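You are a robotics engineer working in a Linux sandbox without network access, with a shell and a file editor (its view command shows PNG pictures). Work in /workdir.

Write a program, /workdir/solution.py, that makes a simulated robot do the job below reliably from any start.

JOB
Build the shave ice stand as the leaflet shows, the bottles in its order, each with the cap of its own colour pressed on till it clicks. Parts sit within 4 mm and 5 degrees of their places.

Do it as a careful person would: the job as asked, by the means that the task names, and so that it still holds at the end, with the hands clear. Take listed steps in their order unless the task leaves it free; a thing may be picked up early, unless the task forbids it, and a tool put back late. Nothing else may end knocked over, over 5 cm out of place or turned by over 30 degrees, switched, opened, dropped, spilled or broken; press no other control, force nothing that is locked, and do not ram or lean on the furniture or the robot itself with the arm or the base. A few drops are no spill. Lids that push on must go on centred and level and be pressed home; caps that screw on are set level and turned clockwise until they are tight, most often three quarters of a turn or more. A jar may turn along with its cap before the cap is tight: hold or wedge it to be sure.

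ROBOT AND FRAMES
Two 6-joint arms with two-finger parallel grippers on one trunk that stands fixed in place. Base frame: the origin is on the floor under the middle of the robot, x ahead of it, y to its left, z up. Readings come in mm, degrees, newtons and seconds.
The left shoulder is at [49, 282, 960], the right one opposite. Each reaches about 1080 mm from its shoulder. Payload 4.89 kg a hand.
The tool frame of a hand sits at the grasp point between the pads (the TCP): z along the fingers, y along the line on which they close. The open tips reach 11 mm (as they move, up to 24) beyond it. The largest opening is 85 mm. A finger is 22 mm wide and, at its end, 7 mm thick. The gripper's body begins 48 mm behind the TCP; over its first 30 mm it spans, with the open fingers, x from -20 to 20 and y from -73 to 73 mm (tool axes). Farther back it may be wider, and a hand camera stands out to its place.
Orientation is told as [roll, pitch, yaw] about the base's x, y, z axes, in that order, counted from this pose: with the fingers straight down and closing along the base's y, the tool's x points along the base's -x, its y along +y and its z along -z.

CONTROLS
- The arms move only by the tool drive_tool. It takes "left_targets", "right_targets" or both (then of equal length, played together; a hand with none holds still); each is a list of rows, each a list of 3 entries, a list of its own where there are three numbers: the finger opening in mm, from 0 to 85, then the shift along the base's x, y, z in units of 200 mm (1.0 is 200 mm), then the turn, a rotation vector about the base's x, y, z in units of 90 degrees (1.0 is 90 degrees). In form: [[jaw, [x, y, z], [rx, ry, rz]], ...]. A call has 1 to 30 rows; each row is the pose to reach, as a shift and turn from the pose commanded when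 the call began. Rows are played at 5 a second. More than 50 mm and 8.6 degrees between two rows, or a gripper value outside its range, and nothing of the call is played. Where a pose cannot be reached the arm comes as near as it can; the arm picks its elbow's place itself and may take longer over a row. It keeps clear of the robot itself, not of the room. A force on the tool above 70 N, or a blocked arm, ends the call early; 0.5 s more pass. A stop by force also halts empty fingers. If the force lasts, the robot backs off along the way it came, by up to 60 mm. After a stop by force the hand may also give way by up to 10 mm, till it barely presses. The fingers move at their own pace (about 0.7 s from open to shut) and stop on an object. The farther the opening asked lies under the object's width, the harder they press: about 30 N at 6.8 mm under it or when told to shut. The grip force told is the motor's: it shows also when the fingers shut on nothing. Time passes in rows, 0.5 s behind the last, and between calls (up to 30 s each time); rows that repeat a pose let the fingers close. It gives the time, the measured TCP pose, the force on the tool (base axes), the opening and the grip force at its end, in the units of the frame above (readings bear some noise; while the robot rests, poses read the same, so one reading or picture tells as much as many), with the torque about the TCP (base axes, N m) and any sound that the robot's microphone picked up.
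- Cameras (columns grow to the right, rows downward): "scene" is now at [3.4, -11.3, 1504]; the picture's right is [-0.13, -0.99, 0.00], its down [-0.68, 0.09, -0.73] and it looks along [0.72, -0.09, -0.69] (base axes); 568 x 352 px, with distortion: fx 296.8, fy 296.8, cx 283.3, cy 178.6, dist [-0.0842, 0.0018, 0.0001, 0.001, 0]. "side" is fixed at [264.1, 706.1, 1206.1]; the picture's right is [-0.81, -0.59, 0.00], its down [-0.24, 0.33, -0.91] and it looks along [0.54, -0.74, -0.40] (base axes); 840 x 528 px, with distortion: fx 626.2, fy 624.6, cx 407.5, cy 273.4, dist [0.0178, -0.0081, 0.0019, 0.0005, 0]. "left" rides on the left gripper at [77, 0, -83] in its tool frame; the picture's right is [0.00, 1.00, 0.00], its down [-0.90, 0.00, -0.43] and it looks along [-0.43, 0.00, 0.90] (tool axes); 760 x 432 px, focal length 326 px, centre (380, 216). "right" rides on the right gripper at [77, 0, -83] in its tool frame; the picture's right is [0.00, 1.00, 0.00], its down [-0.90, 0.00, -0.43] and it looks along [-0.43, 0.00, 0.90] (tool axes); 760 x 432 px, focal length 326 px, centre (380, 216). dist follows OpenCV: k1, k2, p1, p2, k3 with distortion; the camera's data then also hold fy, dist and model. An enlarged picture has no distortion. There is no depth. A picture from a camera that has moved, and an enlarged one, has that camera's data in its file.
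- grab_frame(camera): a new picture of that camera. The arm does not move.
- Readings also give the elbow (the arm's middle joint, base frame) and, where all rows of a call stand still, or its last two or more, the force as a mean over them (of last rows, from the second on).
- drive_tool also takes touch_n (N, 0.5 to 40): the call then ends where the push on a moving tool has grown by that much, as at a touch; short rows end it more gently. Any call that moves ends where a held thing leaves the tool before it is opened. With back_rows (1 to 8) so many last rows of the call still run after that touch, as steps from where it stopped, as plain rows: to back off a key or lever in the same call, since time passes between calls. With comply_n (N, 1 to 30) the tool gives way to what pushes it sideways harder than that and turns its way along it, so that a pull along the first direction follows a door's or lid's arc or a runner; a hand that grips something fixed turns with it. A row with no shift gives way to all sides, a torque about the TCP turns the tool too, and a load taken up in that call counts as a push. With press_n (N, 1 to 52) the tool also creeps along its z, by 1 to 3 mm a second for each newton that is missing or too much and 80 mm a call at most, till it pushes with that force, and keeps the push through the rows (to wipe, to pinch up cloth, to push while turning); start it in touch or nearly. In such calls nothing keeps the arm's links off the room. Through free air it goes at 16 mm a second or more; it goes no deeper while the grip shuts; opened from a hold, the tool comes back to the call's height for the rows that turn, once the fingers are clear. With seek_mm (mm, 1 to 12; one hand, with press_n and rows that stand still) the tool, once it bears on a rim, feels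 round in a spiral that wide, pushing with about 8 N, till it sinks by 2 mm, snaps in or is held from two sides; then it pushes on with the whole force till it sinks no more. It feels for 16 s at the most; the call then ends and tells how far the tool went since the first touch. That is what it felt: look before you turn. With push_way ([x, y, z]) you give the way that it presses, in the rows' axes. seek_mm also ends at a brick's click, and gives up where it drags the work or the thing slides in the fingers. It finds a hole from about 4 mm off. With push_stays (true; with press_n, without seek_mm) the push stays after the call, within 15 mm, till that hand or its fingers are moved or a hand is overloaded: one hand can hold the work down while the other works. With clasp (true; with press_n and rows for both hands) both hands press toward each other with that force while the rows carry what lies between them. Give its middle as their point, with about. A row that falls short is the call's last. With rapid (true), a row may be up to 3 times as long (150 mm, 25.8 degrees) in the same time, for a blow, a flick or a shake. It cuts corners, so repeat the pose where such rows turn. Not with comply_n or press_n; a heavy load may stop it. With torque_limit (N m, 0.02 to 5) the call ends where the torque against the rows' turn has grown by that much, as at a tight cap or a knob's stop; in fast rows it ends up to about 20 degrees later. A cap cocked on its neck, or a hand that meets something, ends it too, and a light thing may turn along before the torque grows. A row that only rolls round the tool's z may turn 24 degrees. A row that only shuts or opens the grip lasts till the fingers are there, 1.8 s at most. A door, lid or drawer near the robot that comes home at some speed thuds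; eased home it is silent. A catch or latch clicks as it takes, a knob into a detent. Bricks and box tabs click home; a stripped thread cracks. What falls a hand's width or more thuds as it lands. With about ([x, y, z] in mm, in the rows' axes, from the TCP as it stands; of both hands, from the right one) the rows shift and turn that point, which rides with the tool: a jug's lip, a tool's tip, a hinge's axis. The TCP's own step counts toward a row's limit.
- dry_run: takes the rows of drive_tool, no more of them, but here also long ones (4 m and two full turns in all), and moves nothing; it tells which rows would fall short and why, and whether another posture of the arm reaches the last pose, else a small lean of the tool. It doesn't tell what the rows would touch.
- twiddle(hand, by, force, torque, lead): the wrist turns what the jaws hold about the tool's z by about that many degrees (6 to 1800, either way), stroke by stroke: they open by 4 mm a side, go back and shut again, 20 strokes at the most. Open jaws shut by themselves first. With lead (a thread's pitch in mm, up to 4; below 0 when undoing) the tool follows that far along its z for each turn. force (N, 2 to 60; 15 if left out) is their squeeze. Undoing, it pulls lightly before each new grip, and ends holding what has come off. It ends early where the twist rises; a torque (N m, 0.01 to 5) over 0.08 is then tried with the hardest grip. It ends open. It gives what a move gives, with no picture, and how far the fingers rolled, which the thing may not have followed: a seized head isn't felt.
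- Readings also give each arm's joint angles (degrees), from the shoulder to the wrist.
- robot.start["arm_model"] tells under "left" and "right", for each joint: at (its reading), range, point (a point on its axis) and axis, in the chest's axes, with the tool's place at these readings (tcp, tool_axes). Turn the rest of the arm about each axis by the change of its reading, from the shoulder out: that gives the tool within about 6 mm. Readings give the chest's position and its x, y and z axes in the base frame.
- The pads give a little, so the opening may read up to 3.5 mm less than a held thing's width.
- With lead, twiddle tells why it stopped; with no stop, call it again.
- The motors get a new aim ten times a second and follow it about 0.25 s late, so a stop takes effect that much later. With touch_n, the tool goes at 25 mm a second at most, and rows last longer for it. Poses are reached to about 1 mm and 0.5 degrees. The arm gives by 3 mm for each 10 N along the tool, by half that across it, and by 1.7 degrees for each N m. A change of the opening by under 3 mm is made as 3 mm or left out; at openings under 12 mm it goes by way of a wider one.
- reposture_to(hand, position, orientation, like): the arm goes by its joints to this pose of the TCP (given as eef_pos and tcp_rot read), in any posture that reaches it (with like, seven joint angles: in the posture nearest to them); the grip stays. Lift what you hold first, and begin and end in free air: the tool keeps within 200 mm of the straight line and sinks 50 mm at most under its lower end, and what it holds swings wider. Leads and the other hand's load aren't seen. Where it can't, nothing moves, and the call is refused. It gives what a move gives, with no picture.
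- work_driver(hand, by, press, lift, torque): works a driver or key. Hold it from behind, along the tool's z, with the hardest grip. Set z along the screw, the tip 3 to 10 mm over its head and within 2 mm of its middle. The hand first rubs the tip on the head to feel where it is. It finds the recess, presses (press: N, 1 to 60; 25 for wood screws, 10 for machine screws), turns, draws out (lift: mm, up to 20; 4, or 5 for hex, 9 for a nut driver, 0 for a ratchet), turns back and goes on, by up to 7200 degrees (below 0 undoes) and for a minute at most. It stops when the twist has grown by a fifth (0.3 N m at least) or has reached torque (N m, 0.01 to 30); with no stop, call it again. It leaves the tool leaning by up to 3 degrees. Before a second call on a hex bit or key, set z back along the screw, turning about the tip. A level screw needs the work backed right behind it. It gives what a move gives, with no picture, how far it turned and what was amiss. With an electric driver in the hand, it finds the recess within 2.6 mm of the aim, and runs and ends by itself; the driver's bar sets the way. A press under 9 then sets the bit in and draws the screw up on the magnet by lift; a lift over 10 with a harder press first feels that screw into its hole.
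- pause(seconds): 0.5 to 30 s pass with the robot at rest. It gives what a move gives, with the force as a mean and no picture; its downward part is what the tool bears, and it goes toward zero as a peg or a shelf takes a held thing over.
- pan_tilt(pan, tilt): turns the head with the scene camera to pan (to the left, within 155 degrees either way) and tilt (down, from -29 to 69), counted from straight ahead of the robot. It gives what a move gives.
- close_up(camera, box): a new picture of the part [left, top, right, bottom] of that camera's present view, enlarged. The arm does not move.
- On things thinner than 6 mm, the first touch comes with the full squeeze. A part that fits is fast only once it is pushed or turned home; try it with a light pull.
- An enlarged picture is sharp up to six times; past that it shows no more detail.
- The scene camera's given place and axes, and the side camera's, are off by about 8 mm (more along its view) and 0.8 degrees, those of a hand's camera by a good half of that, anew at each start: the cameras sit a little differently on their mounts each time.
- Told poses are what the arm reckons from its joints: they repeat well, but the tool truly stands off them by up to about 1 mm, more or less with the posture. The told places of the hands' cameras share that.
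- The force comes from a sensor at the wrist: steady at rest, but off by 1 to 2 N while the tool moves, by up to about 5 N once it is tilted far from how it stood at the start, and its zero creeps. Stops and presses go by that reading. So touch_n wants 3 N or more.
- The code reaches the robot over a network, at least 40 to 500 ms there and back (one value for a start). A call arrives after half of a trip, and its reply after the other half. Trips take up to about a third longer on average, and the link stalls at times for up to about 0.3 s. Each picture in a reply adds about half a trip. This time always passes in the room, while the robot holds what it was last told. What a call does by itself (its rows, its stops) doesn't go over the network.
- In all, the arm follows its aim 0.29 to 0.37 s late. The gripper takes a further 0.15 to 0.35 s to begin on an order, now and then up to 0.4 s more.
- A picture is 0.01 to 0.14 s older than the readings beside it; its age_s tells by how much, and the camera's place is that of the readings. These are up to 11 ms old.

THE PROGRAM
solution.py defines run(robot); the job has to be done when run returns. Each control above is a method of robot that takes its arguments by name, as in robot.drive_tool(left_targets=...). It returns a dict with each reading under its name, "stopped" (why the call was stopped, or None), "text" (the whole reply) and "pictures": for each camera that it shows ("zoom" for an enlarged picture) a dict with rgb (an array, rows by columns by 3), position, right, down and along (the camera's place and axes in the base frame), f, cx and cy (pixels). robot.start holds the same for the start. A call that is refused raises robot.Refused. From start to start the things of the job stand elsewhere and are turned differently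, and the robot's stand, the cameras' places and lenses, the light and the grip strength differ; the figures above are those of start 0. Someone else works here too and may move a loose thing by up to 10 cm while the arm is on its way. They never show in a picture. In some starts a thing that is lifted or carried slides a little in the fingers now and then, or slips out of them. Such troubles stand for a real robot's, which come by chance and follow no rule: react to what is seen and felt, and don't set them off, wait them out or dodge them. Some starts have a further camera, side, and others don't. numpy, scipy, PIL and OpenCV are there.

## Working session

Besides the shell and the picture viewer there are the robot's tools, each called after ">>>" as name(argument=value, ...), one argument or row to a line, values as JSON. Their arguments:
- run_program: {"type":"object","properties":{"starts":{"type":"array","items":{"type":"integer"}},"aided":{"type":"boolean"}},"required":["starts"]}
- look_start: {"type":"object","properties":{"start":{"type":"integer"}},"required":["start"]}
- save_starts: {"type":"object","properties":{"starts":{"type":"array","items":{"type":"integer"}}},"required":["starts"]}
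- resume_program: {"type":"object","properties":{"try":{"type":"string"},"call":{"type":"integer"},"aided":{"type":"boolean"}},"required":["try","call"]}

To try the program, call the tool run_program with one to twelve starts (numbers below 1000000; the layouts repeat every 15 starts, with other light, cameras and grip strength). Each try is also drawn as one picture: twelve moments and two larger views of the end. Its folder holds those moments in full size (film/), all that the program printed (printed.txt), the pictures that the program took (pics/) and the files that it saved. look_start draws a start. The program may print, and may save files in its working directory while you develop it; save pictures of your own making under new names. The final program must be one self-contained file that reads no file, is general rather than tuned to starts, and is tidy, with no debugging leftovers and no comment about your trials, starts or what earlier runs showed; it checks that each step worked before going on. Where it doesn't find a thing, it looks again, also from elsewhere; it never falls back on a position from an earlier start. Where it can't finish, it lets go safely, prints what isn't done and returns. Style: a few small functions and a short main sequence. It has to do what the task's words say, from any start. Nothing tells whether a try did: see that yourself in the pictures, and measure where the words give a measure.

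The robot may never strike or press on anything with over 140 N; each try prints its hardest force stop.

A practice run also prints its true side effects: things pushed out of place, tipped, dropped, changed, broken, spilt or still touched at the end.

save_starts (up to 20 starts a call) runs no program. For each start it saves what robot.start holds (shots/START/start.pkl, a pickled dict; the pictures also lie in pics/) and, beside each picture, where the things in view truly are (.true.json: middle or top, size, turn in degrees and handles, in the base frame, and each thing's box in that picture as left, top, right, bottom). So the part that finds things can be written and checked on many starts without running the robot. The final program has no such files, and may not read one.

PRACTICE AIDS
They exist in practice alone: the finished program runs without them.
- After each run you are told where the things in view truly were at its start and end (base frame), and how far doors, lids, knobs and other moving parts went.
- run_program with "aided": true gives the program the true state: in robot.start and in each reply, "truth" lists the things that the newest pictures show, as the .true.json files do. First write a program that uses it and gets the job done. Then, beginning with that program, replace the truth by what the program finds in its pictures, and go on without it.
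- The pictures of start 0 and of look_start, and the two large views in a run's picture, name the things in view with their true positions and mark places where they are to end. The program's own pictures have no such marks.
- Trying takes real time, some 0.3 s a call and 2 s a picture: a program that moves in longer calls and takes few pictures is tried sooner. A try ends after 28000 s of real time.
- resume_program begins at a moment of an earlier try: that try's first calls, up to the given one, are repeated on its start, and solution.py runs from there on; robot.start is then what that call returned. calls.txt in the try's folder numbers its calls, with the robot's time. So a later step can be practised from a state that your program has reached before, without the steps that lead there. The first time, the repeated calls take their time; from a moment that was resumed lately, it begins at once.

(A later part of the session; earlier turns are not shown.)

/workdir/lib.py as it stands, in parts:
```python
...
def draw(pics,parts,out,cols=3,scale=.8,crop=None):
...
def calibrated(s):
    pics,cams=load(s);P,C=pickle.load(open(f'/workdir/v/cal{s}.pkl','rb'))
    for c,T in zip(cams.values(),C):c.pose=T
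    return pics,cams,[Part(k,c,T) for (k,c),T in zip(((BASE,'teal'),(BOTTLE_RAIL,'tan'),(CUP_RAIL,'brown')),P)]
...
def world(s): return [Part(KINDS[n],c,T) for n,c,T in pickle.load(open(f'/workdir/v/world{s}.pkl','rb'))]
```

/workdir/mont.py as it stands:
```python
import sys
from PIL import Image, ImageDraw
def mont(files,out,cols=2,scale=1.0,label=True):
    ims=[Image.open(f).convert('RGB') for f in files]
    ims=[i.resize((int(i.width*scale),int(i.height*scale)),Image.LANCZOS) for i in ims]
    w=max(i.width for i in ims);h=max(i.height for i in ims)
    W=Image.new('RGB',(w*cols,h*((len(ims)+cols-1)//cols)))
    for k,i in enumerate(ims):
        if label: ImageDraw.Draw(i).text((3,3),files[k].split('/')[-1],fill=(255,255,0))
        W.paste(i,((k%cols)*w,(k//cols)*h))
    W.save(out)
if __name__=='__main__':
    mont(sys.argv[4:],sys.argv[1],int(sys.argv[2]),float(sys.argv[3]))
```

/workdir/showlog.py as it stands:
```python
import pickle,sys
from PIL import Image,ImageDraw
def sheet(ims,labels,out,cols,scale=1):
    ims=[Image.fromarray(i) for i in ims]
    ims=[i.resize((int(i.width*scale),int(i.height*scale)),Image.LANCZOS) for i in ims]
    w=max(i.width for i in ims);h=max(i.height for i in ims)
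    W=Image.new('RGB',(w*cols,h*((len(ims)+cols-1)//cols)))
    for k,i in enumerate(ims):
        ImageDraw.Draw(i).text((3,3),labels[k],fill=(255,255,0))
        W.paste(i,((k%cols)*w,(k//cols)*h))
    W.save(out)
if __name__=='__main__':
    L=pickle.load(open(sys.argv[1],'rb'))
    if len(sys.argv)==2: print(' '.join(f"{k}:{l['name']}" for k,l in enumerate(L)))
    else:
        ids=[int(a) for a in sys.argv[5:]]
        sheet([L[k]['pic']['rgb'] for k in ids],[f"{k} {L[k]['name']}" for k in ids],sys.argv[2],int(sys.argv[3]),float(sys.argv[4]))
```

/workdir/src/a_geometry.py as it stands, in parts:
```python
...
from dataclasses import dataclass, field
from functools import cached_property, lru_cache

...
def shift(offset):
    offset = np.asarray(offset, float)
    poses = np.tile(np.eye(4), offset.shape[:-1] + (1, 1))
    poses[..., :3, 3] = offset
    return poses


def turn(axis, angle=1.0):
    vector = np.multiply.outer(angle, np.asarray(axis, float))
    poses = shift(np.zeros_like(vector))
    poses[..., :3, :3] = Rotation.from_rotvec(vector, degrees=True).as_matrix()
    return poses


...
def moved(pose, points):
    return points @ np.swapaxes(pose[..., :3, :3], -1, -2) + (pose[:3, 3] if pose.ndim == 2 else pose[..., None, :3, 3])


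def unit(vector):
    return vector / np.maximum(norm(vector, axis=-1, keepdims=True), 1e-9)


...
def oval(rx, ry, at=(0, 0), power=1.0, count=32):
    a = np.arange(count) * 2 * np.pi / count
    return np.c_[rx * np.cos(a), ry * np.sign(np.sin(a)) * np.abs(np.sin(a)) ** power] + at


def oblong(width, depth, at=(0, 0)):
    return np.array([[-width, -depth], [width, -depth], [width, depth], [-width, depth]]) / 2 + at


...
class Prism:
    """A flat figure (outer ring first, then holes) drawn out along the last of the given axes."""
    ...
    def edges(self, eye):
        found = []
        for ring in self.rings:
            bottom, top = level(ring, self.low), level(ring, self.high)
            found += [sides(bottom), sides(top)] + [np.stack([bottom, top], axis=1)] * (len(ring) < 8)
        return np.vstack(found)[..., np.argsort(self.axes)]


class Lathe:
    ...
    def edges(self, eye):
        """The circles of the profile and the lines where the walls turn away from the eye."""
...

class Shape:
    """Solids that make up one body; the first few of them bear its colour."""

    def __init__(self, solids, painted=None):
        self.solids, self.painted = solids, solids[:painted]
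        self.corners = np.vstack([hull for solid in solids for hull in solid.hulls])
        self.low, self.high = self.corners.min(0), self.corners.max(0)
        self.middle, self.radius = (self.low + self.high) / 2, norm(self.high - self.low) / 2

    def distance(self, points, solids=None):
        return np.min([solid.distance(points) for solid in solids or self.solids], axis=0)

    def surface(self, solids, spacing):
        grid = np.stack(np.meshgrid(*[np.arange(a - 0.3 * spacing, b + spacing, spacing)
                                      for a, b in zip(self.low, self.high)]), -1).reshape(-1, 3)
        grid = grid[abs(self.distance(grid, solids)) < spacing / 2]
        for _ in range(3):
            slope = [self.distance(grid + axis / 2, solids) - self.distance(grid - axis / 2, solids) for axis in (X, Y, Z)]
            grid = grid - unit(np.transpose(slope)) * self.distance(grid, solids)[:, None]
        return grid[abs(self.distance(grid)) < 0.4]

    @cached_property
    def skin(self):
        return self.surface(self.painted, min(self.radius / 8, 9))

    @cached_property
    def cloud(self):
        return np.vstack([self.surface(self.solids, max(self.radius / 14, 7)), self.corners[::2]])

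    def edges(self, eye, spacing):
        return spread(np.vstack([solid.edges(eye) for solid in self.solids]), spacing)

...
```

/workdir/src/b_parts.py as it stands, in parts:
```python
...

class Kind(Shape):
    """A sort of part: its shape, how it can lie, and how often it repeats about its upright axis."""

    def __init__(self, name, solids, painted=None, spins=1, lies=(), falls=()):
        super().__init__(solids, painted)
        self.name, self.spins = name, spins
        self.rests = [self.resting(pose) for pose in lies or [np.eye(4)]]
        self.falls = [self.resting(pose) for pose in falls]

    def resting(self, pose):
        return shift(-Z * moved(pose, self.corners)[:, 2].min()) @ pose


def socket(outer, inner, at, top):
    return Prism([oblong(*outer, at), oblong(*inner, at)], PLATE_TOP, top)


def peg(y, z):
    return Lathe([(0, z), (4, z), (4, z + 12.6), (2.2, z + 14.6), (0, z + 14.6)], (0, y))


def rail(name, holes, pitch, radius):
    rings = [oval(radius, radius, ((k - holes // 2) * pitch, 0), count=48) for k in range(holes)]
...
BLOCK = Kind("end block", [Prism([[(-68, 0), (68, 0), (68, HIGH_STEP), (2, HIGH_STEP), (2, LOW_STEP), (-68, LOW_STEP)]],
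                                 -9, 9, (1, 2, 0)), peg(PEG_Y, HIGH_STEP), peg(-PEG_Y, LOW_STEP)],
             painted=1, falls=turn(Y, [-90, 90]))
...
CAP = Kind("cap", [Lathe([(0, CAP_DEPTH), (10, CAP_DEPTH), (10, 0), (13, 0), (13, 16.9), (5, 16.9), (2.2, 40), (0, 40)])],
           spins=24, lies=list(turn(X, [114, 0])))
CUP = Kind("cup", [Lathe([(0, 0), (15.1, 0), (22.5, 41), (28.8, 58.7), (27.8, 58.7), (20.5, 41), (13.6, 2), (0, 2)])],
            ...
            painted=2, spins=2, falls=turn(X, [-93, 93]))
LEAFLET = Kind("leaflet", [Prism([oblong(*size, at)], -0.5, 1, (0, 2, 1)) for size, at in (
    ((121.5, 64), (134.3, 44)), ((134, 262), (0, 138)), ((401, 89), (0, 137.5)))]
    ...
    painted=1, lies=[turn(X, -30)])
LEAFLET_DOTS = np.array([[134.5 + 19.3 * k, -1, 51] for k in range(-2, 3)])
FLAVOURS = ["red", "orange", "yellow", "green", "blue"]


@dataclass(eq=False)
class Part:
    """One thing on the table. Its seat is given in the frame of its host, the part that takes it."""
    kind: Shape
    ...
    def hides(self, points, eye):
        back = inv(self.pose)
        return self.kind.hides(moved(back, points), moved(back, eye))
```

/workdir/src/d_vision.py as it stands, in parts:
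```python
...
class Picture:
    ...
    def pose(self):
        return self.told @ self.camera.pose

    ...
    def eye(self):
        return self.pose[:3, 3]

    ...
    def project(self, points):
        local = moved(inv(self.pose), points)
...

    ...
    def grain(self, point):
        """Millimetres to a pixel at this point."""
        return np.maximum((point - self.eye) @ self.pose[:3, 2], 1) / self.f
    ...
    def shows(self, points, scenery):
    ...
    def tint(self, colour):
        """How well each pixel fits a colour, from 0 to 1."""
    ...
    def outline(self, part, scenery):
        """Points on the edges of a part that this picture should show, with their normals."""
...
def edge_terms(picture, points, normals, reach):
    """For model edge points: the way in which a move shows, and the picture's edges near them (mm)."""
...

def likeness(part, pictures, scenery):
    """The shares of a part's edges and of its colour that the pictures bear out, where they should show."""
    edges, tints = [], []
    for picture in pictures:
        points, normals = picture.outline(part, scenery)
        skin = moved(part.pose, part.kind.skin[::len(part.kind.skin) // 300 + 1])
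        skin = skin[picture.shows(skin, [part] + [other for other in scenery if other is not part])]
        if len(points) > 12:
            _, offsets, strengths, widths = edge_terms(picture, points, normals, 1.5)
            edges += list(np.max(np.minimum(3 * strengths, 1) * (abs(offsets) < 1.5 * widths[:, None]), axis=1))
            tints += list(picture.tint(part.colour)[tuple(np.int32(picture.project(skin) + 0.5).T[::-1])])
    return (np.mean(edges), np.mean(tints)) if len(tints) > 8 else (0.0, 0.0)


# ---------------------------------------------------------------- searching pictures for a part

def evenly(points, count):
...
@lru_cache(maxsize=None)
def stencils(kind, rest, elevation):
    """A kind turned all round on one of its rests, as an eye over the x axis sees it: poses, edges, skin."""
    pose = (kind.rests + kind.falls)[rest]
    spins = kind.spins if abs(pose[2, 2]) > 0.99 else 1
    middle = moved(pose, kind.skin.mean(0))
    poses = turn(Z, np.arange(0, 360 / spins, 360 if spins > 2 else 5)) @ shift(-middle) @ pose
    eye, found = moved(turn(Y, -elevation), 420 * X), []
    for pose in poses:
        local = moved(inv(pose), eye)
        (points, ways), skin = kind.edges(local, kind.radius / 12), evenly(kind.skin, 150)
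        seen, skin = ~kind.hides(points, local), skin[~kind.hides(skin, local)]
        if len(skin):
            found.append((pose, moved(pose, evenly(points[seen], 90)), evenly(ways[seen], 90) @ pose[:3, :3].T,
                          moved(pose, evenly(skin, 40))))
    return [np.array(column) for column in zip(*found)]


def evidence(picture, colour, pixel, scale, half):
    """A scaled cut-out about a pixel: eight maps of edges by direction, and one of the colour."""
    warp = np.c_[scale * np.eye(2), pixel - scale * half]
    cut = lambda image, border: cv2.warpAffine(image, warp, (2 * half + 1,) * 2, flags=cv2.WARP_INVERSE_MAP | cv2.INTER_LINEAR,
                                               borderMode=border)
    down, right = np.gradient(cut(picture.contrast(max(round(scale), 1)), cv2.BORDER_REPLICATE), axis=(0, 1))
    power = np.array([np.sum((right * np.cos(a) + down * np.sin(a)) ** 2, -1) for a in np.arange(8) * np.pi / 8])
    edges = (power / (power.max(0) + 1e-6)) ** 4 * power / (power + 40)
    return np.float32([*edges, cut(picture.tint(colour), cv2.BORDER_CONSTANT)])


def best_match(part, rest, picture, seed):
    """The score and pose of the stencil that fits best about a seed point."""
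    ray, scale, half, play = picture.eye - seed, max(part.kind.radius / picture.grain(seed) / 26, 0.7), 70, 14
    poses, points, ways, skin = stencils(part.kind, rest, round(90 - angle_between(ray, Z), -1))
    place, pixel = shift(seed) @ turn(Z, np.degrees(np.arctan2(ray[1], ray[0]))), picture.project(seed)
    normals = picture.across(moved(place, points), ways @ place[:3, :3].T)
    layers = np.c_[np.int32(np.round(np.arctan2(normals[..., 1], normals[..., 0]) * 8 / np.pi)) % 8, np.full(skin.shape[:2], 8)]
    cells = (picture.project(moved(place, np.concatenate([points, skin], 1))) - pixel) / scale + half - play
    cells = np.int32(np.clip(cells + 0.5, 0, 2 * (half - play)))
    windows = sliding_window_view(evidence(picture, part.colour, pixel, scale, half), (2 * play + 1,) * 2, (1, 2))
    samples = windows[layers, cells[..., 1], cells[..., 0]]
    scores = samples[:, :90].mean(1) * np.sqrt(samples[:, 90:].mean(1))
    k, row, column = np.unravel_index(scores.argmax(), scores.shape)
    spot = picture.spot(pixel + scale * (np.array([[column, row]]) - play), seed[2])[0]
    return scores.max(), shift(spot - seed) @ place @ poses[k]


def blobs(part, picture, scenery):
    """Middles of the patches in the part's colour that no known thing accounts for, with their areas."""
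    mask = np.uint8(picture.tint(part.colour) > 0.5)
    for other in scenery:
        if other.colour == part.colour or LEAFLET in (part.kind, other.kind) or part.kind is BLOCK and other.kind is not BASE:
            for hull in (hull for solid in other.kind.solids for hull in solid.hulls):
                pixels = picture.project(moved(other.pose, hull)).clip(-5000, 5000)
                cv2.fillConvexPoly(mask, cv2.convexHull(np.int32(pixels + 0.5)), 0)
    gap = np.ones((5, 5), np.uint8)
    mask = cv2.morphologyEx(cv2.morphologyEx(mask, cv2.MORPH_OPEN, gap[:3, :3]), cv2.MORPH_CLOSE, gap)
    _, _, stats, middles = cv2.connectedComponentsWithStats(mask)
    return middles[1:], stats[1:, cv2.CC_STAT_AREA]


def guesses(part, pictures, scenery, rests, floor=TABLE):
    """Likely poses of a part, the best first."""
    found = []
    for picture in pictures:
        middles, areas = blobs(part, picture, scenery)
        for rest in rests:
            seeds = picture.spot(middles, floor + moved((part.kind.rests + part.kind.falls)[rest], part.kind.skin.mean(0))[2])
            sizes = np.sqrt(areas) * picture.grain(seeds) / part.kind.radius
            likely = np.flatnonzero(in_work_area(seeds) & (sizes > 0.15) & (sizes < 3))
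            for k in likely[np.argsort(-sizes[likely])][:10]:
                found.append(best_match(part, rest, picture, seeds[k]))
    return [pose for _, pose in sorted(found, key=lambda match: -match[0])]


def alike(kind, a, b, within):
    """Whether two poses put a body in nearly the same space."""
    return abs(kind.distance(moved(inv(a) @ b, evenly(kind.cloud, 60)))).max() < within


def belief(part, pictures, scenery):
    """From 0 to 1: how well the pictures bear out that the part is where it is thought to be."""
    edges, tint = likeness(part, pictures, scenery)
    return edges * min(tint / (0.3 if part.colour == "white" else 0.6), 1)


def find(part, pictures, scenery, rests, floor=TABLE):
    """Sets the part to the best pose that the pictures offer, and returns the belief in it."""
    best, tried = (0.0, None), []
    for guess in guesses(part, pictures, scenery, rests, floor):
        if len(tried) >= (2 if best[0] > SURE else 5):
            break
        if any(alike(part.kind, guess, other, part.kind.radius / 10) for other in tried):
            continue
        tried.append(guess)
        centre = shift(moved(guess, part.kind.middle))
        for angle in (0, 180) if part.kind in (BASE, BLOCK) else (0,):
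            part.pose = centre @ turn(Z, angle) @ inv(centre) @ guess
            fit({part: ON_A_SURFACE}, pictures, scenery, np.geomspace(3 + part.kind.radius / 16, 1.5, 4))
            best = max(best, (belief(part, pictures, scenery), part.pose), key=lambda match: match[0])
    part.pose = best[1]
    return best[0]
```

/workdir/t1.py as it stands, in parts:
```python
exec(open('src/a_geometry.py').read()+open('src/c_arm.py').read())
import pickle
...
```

View /workdir/v/a.png

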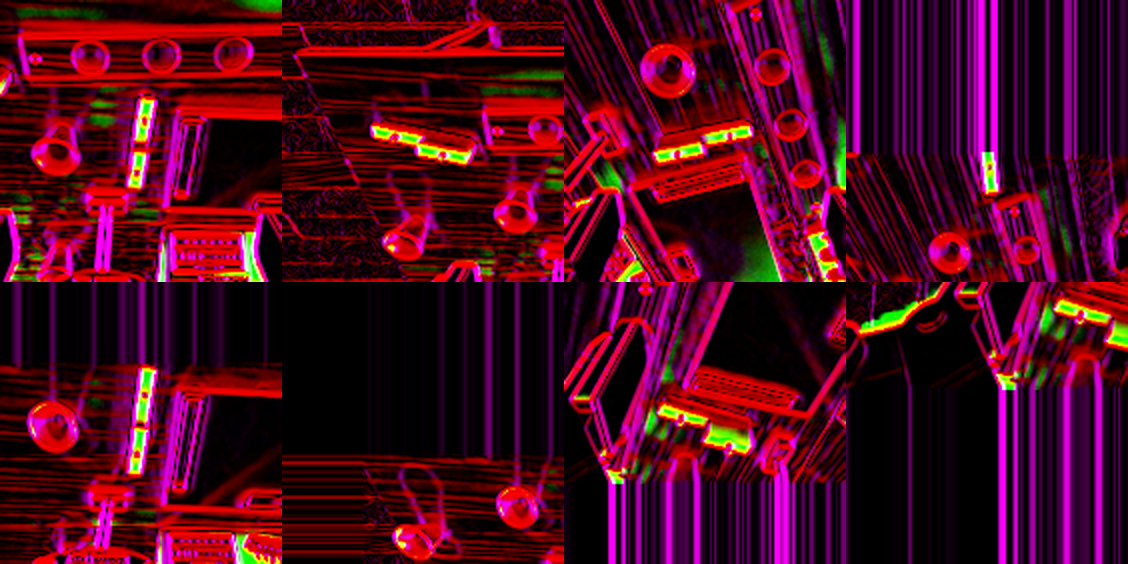

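```bash
cd /workdir && python - <<'E'
s=open('src/a_geometry.py').read()
old=s[s.index("class Shape:"):s.index("    def edges(self, eye, spacing):")]
new='''class Shape:
    """Solids that make up one body."""

    def __init__(self, solids):
        self.solids = solids
        self.corners = np.vstack([hull for solid in solids for hull in solid.hulls])
        self.low, self.high = self.corners.min(0), self.corners.max(0)
        self.middle, self.radius = (self.low + self.high) / 2, norm(self.high - self.low) / 2

    def distance(self, points):
        return np.min([solid.distance(points) for solid in self.solids], axis=0)

    def surface(self, spacing):
        grid = np.stack(np.meshgrid(*[np.arange(a - 0.3 * spacing, b + spacing, spacing)
                                      for a, b in zip(self.low, self.high)]), -1).reshape(-1, 3)
        grid = grid[abs(self.distance(grid)) < spacing / 2]
        for _ in range(3):
            slope = [self.distance(grid + axis / 2) - self.distance(grid - axis / 2) for axis in (X, Y, Z)]
            grid = grid - unit(np.transpose(slope)) * self.distance(grid)[:, None]
        return np.random.default_rng(0).permutation(grid[abs(self.distance(grid)) < 0.4])

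'''
s=s.replace(old,new).replace("cached_property, ","")
open('src/a_geometry.py','w').write(s)

s=open('src/b_parts.py').read()
old=s[s.index("class Kind(Shape):"):s.index("def socket(")]
new='''class Kind(Shape):
    """A sort of part. Its first few solids bear its colour; it repeats so many times about its upright axis.

    It usually lies in one of its rests, and after a fall also in one of its falls.
    """

    def __init__(self, name, solids, painted=None, spins=1, rests=(np.eye(4),), falls=()):
        super().__init__(solids)
        self.name, self.spins, self.paint = name, spins, Shape(solids[:painted])
        self.rests, self.falls = ([self.resting(pose) for pose in poses] for poses in (rests, falls))
        self.skin = self.paint.surface(min(self.paint.radius / 10, 9))[:400]
        self.cloud = np.vstack([self.surface(max(self.radius / 14, 7)), self.corners[::2]])

    def resting(self, pose):
        return shift(-Z * moved(pose, self.corners)[:, 2].min()) @ pose

    def coloured(self, pose):
        """Points that show the colour. White tells from the grey table only on faces that look up."""
        return self.skin[self.distance(self.skin + 2 * pose[2, :3]) > 1.5] if self is BLOCK else self.skin[:200]


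'''
s=s.replace(old,new).replace("lies=list(turn(X, [114, 0]))","rests=turn(X, [114, 0])")
old=s[s.index("LEAFLET = Kind("):s.index("FLAVOURS =")]
new='''LEAFLET_DOTS = np.array([[134.5 + 19.3 * k, -1, 51] for k in range(-2, 3)])
LEAFLET = Kind("leaflet", [Prism(rings, -0.5, 1, (0, 2, 1)) for rings in (
    [oblong(121.5, 64, (134.3, 44))], [oblong(117, 18.5, (134.3, 51))] + [oval(6.5, 6.5, dot[::2]) for dot in LEAFLET_DOTS],
    [oval(9.5, 9.5, (134.5 + 30.4 * k, 26.5)) for k in (-1, 0, 1)], [oblong(134, 262, (0, 138))], [oblong(401, 89, (0, 137.5))])]
    + [Prism([oblong(420, 300, (0, 150))], 0, 4, (0, 2, 1)), Prism([[(0, 0), (3, -5), (150, 80), (147, 85)]], -210, 210, (1, 2, 0))],
    painted=1, rests=turn(X, [-30]))
'''
s=s.replace(old,new)
open('src/b_parts.py','w').write(s)

s=open('src/d_vision.py').read()
s=s.replace("skin = moved(part.pose, part.kind.skin[::len(part.kind.skin) // 300 + 1])","skin = moved(part.pose, part.kind.coloured(part.pose))")
s=s.replace('''        (points, ways), skin = kind.edges(local, kind.radius / 12), evenly(kind.skin, 150)
        seen, skin = ~kind.hides(points, local), skin[~kind.hides(skin, local)]
        if len(skin):''','''        (points, ways), skin = kind.edges(local, kind.paint.radius / 12), kind.coloured(pose)
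        seen = (norm(points - kind.paint.middle, axis=1) < 1.2 * kind.paint.radius) & ~kind.hides(points, local)
        skin = skin[~kind.hides(skin, local)]
        if len(skin) > 15 and seen.any():''')
s=s.replace("power / (power + 40)","power / (power + 70)")
s=s.replace("max(part.kind.radius / picture.grain(seed) / 26, 0.7), 70, 14","max(part.kind.paint.radius / picture.grain(seed) / 28, 0.7), 70, 16")
s=s.replace("picture.grain(seeds) / part.kind.radius","picture.grain(seeds) / part.kind.paint.radius")
s=s.replace('''    return [pose for _, pose in sorted(found, key=lambda match: -match[0])]''','''    found = sorted(found, key=lambda match: -match[0])[:25]
    return [pose for _, pose in sorted(found, key=lambda match: -match[0] * colour_share(part, match[1], pictures, scenery))]''')
old=s[s.index("def likeness("):s.index("# ---------------------------------------------------------------- searching")]
new='''def colour_share(part, pose, pictures, scenery):
    """The share of a part at this pose that has its colour in the pictures."""
    skin, tints = moved(pose, part.kind.coloured(pose)[:120]), []
    for picture in pictures:
        seen = skin[picture.shows(skin, [Part(part.kind, pose=pose)] + [other for other in scenery if other is not part])]
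        tints += list(picture.tint(part.colour)[tuple(np.int32(picture.project(seen) + 0.5).T[::-1])])
    return np.sum(tints) / (len(tints) + 3)


def edge_share(part, pictures, scenery):
    """The share of a part's edges that the pictures bear out."""
    marks = []
    for picture in pictures:
        points, normals = picture.outline(part, scenery)
        if len(points) > 5:
            _, offsets, strengths, widths = edge_terms(picture, points, normals, 1.5)
            marks += list(np.max(np.minimum(3 * strengths, 1) * (abs(offsets) < 1.5 * widths[:, None]), axis=1))
    return np.sum(marks) / (len(marks) + 5)


def belief(part, pictures, scenery):
    """From 0 to 1: how well the pictures bear out that the part is where it is thought to be."""
    return edge_share(part, pictures, scenery) * min(colour_share(part, part.pose, pictures, scenery) / 0.55, 1)


'''
s=s.replace(old,new)
i=s.rindex("def belief(");j=s.index("def find(")
s=s[:i]+s[j:]
s=s.replace("evenly(kind.cloud, 60)","kind.cloud[:60]")
open('src/d_vision.py','w').write(s)
E
export OMP_NUM_THREADS=1 OPENBLAS_NUM_THREADS=1; python t5.py 0 1 2 3 4 5 6 7 > v/o1 & python t5.py 8 9 10 11 12 13 14 > v/o2; wait; cat v/o1 v/o2
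```

```text
0 29 lea0.69 sig0.91 bot0.83 bot0.84 bot0.85 bot0.81 bot0.83 cup0.83 cup0.81 cup0.77 end0.90 end0.88 cap0.87 cap0.82 cap0.78 cap0.80 cap0.73 leaf [ 995. -108.] -85
1 21 lea0.70 sig0.91 bot0.83 bot0.88 bot0.88 bot0.86 bot0.84/2 cup0.79 cup0.77/2 cup0.77/2 end0.91 end0.85 cap0.74/4 cap0.80 cap0.83 cap0.68 cap0.82 leaf [1055.  -94.] -99
2 17 lea0.76 sig0.95 bot0.87 bot0.86 bot0.85 bot0.88 bot0.86 cup0.82 cup0.82 cup0.80 end0.92 end0.91 cap0.83 cap0.82 cap0.80 cap0.74 cap0.85 leaf [1062.   27.] -97
3 15 lea0.73 sig0.94 bot0.78 bot0.81 bot0.93 bot0.87 bot0.84 cup0.82 cup0.80/2 cup0.79 end0.91 end0.91 cap0.72/2 cap0.79 cap0.80 cap0.78 cap0.75 leaf [1038.  -62.] -90
4 17 lea0.68 sig0.93 bot0.83 bot0.79/2 bot0.81/2 bot0.73 bot0.81 cup0.86 cup0.82/2 cup0.79 end0.91 end0.95/2 cap0.66 cap0.64 cap0.71 cap0.84 cap0.77 leaf [1024.  -67.] -91
5 19 lea0.70 sig0.92 bot0.86/2 bot0.87 bot0.92 bot0.90 bot0.85 cup0.83 cup0.81 cup0.77 end0.90 end0.84 cap0.92 cap0.80/2 cap0.87 cap0.72 cap0.79 leaf [1022. -116.] -80
6 18 lea0.68 sig0.90 bot0.90 bot0.87 bot0.94 bot0.84 bot0.90 cup0.80/2 cup0.79 cup0.75 end0.88 end0.84/2 cap0.82 cap0.82 cap0.86 cap0.78 cap0.75 leaf [1065.  -49.] -89
7 17 lea0.82 sig0.91 bot0.91 bot0.88 bot0.95 bot0.87 bot0.91 cup0.84 cup0.82 cup0.80 end0.94 end0.91 cap0.79 cap0.86 cap0.89 cap0.81 cap0.85 leaf [996. -61.] -89
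8 35 lea0.37 sig0.89 bot0.87 bot0.85 bot0.87 bot0.84 bot0.87 cup0.82 cup0.81 cup0.77 end0.94 end0.90 cap0.88 cap0.76 cap0.82 cap0.82 cap0.85 leaf [943. -30.] 92
9 18 lea0.70 sig0.86 bot0.85 bot0.91 bot0.90 bot0.88 bot0.90 cup0.76 cup0.75/2 cup0.74 end0.86 end0.80 cap0.74/2 cap0.84 cap0.83 cap0.78 cap0.87 leaf [1035.  -79.] -96
10 20 lea0.71 sig0.90 bot0.72 bot0.65 bot0.87 bot0.74 bot0.84 cup0.80 cup0.79 cup0.75 end0.91 end0.83 cap0.87 cap0.81 cap0.84 cap0.77 cap0.70 leaf [1022.  -32.] -93
11 20 lea0.71 sig0.89 bot0.89 bot0.89 bot0.89 bot0.87 bot0.86 cup0.84 cup0.79 cup0.78 end0.92 end0.91 cap0.86 cap0.82 cap0.89 cap0.78 cap0.77 leaf [1067.  -95.] -84
12 25 lea0.30 sig0.95 bot0.85 bot0.90 bot0.85 bot0.87 bot0.88 cup0.86 cup0.81 cup0.80 end0.91 end0.86 cap0.83 cap0.75 cap0.86 cap0.72 cap0.90 leaf [1010.   77.] 179
13 19 lea0.67 sig0.94 bot0.90 bot0.88 bot0.88 bot0.85 bot0.88 cup0.82 cup0.82/2 cup0.81 end0.87 end0.83 cap0.83 cap0.88 cap0.93 cap0.81 cap0.81 leaf [1032. -127.] -84
14 18 lea0.67 sig0.89 bot0.70 bot0.87 bot0.87 bot0.81 bot0.83 cup0.79 cup0.85 cup0.77 end0.92 end0.44/70 cap0.84 cap0.75 cap0.84 cap0.62 cap0.78 leaf [1049.    6.] -98
```

```bash
cd /workdir && python - <<'E'
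s=open('src/d_vision.py').read()
s=s.replace("def evidence(picture, colour, pixel,","def evidence(picture, tint, pixel,").replace("cut(picture.tint(colour), cv2.BORDER_CONSTANT)","cut(tint, cv2.BORDER_CONSTANT)")
s=s.replace("def best_match(part, rest, picture, seed):","def best_match(kind, rest, picture, tint, seed):").replace("max(part.kind.paint.radius / picture.grain(seed) / 28","max(kind.paint.radius / picture.grain(seed) / 28").replace("stencils(part.kind, rest,","stencils(kind, rest,").replace("evidence(picture, part.colour, pixel","evidence(picture, tint, pixel")
old=s[s.index("def blobs("):s.index("def guesses(")]
new='''def unexplained(part, picture, scenery):
    """The map of a part's colour, without what known things account for."""
    tint = picture.tint(part.colour).copy()
    for other in scenery:
        if other.colour == part.colour or LEAFLET in (part.kind, other.kind) or part.kind is BLOCK and other.kind is not BASE:
            for hull in (hull for solid in other.kind.solids for hull in solid.hulls):
                pixels = picture.project(moved(other.pose, hull)).clip(-5000, 5000)
                cv2.fillConvexPoly(tint, cv2.convexHull(np.int32(pixels + 0.5)), 0)
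    return tint


def blobs(tint):
    mask = cv2.morphologyEx(np.uint8(tint > 0.5), cv2.MORPH_OPEN, np.ones((3, 3)))
    _, _, stats, middles = cv2.connectedComponentsWithStats(cv2.morphologyEx(mask, cv2.MORPH_CLOSE, np.ones((5, 5))))
    return middles[1:], stats[1:, cv2.CC_STAT_AREA]


'''
s=s.replace(old,new).replace("        middles, areas = blobs(part, picture, scenery)","        tint = unexplained(part, picture, scenery)\n        middles, areas = blobs(tint)").replace("best_match(part, rest, picture, seeds[k])","best_match(part.kind, rest, picture, tint, seeds[k])")
open('src/d_vision.py','w').write(s)
E
export OMP_NUM_THREADS=1 OPENBLAS_NUM_THREADS=1; python t5.py 8 1 > v/o1 & python t5.py 12 14 > v/o2; wait; cat v/o1 v/o2
cat > t6.py <<'E'
from lib import *
pics,_,_=calibrated(14);W=world(14);draw(pics[5:9],W,'v/a.png',2,1)
pics,_,_=calibrated(1);W=world(1);draw(pics[:5],W,'v/b.png',5,.8,(W[-5].middle,50))
E
python t6.py; python mont.py v/c.png 1 1 v/a.png v/b.png
```

```text
8 26 lea0.61 sig0.89 bot0.79 bot0.89 bot0.88 bot0.86 bot0.86 cup0.82 cup0.81 cup0.77 end0.94 end0.90 cap0.88 cap0.76 cap0.82 cap0.82 cap0.85 leaf [1000. -193.] -85
1 17 lea0.70 sig0.91 bot0.83 bot0.88 bot0.88 bot0.86 bot0.84/2 cup0.79 cup0.77/2 cup0.77/2 end0.91 end0.85 cap0.74/4 cap0.80 cap0.83 cap0.68 cap0.82 leaf [1055.  -94.] -99
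12 25 lea0.64 sig0.95 bot0.85 bot0.89 bot0.85 bot0.87 bot0.88 cup0.86 cup0.81 cup0.80 end0.91 end0.86 cap0.83 cap0.81 cap0.86 cap0.72 cap0.90 leaf [1050. -158.] -96
14 18 lea0.67 sig0.89 bot0.70 bot0.87 bot0.87 bot0.81 bot0.83 cup0.79 cup0.85 cup0.77 end0.92 end0.44/70 cap0.84 cap0.75 cap0.84 cap0.62 cap0.78 leaf [1049.    6.] -98
```

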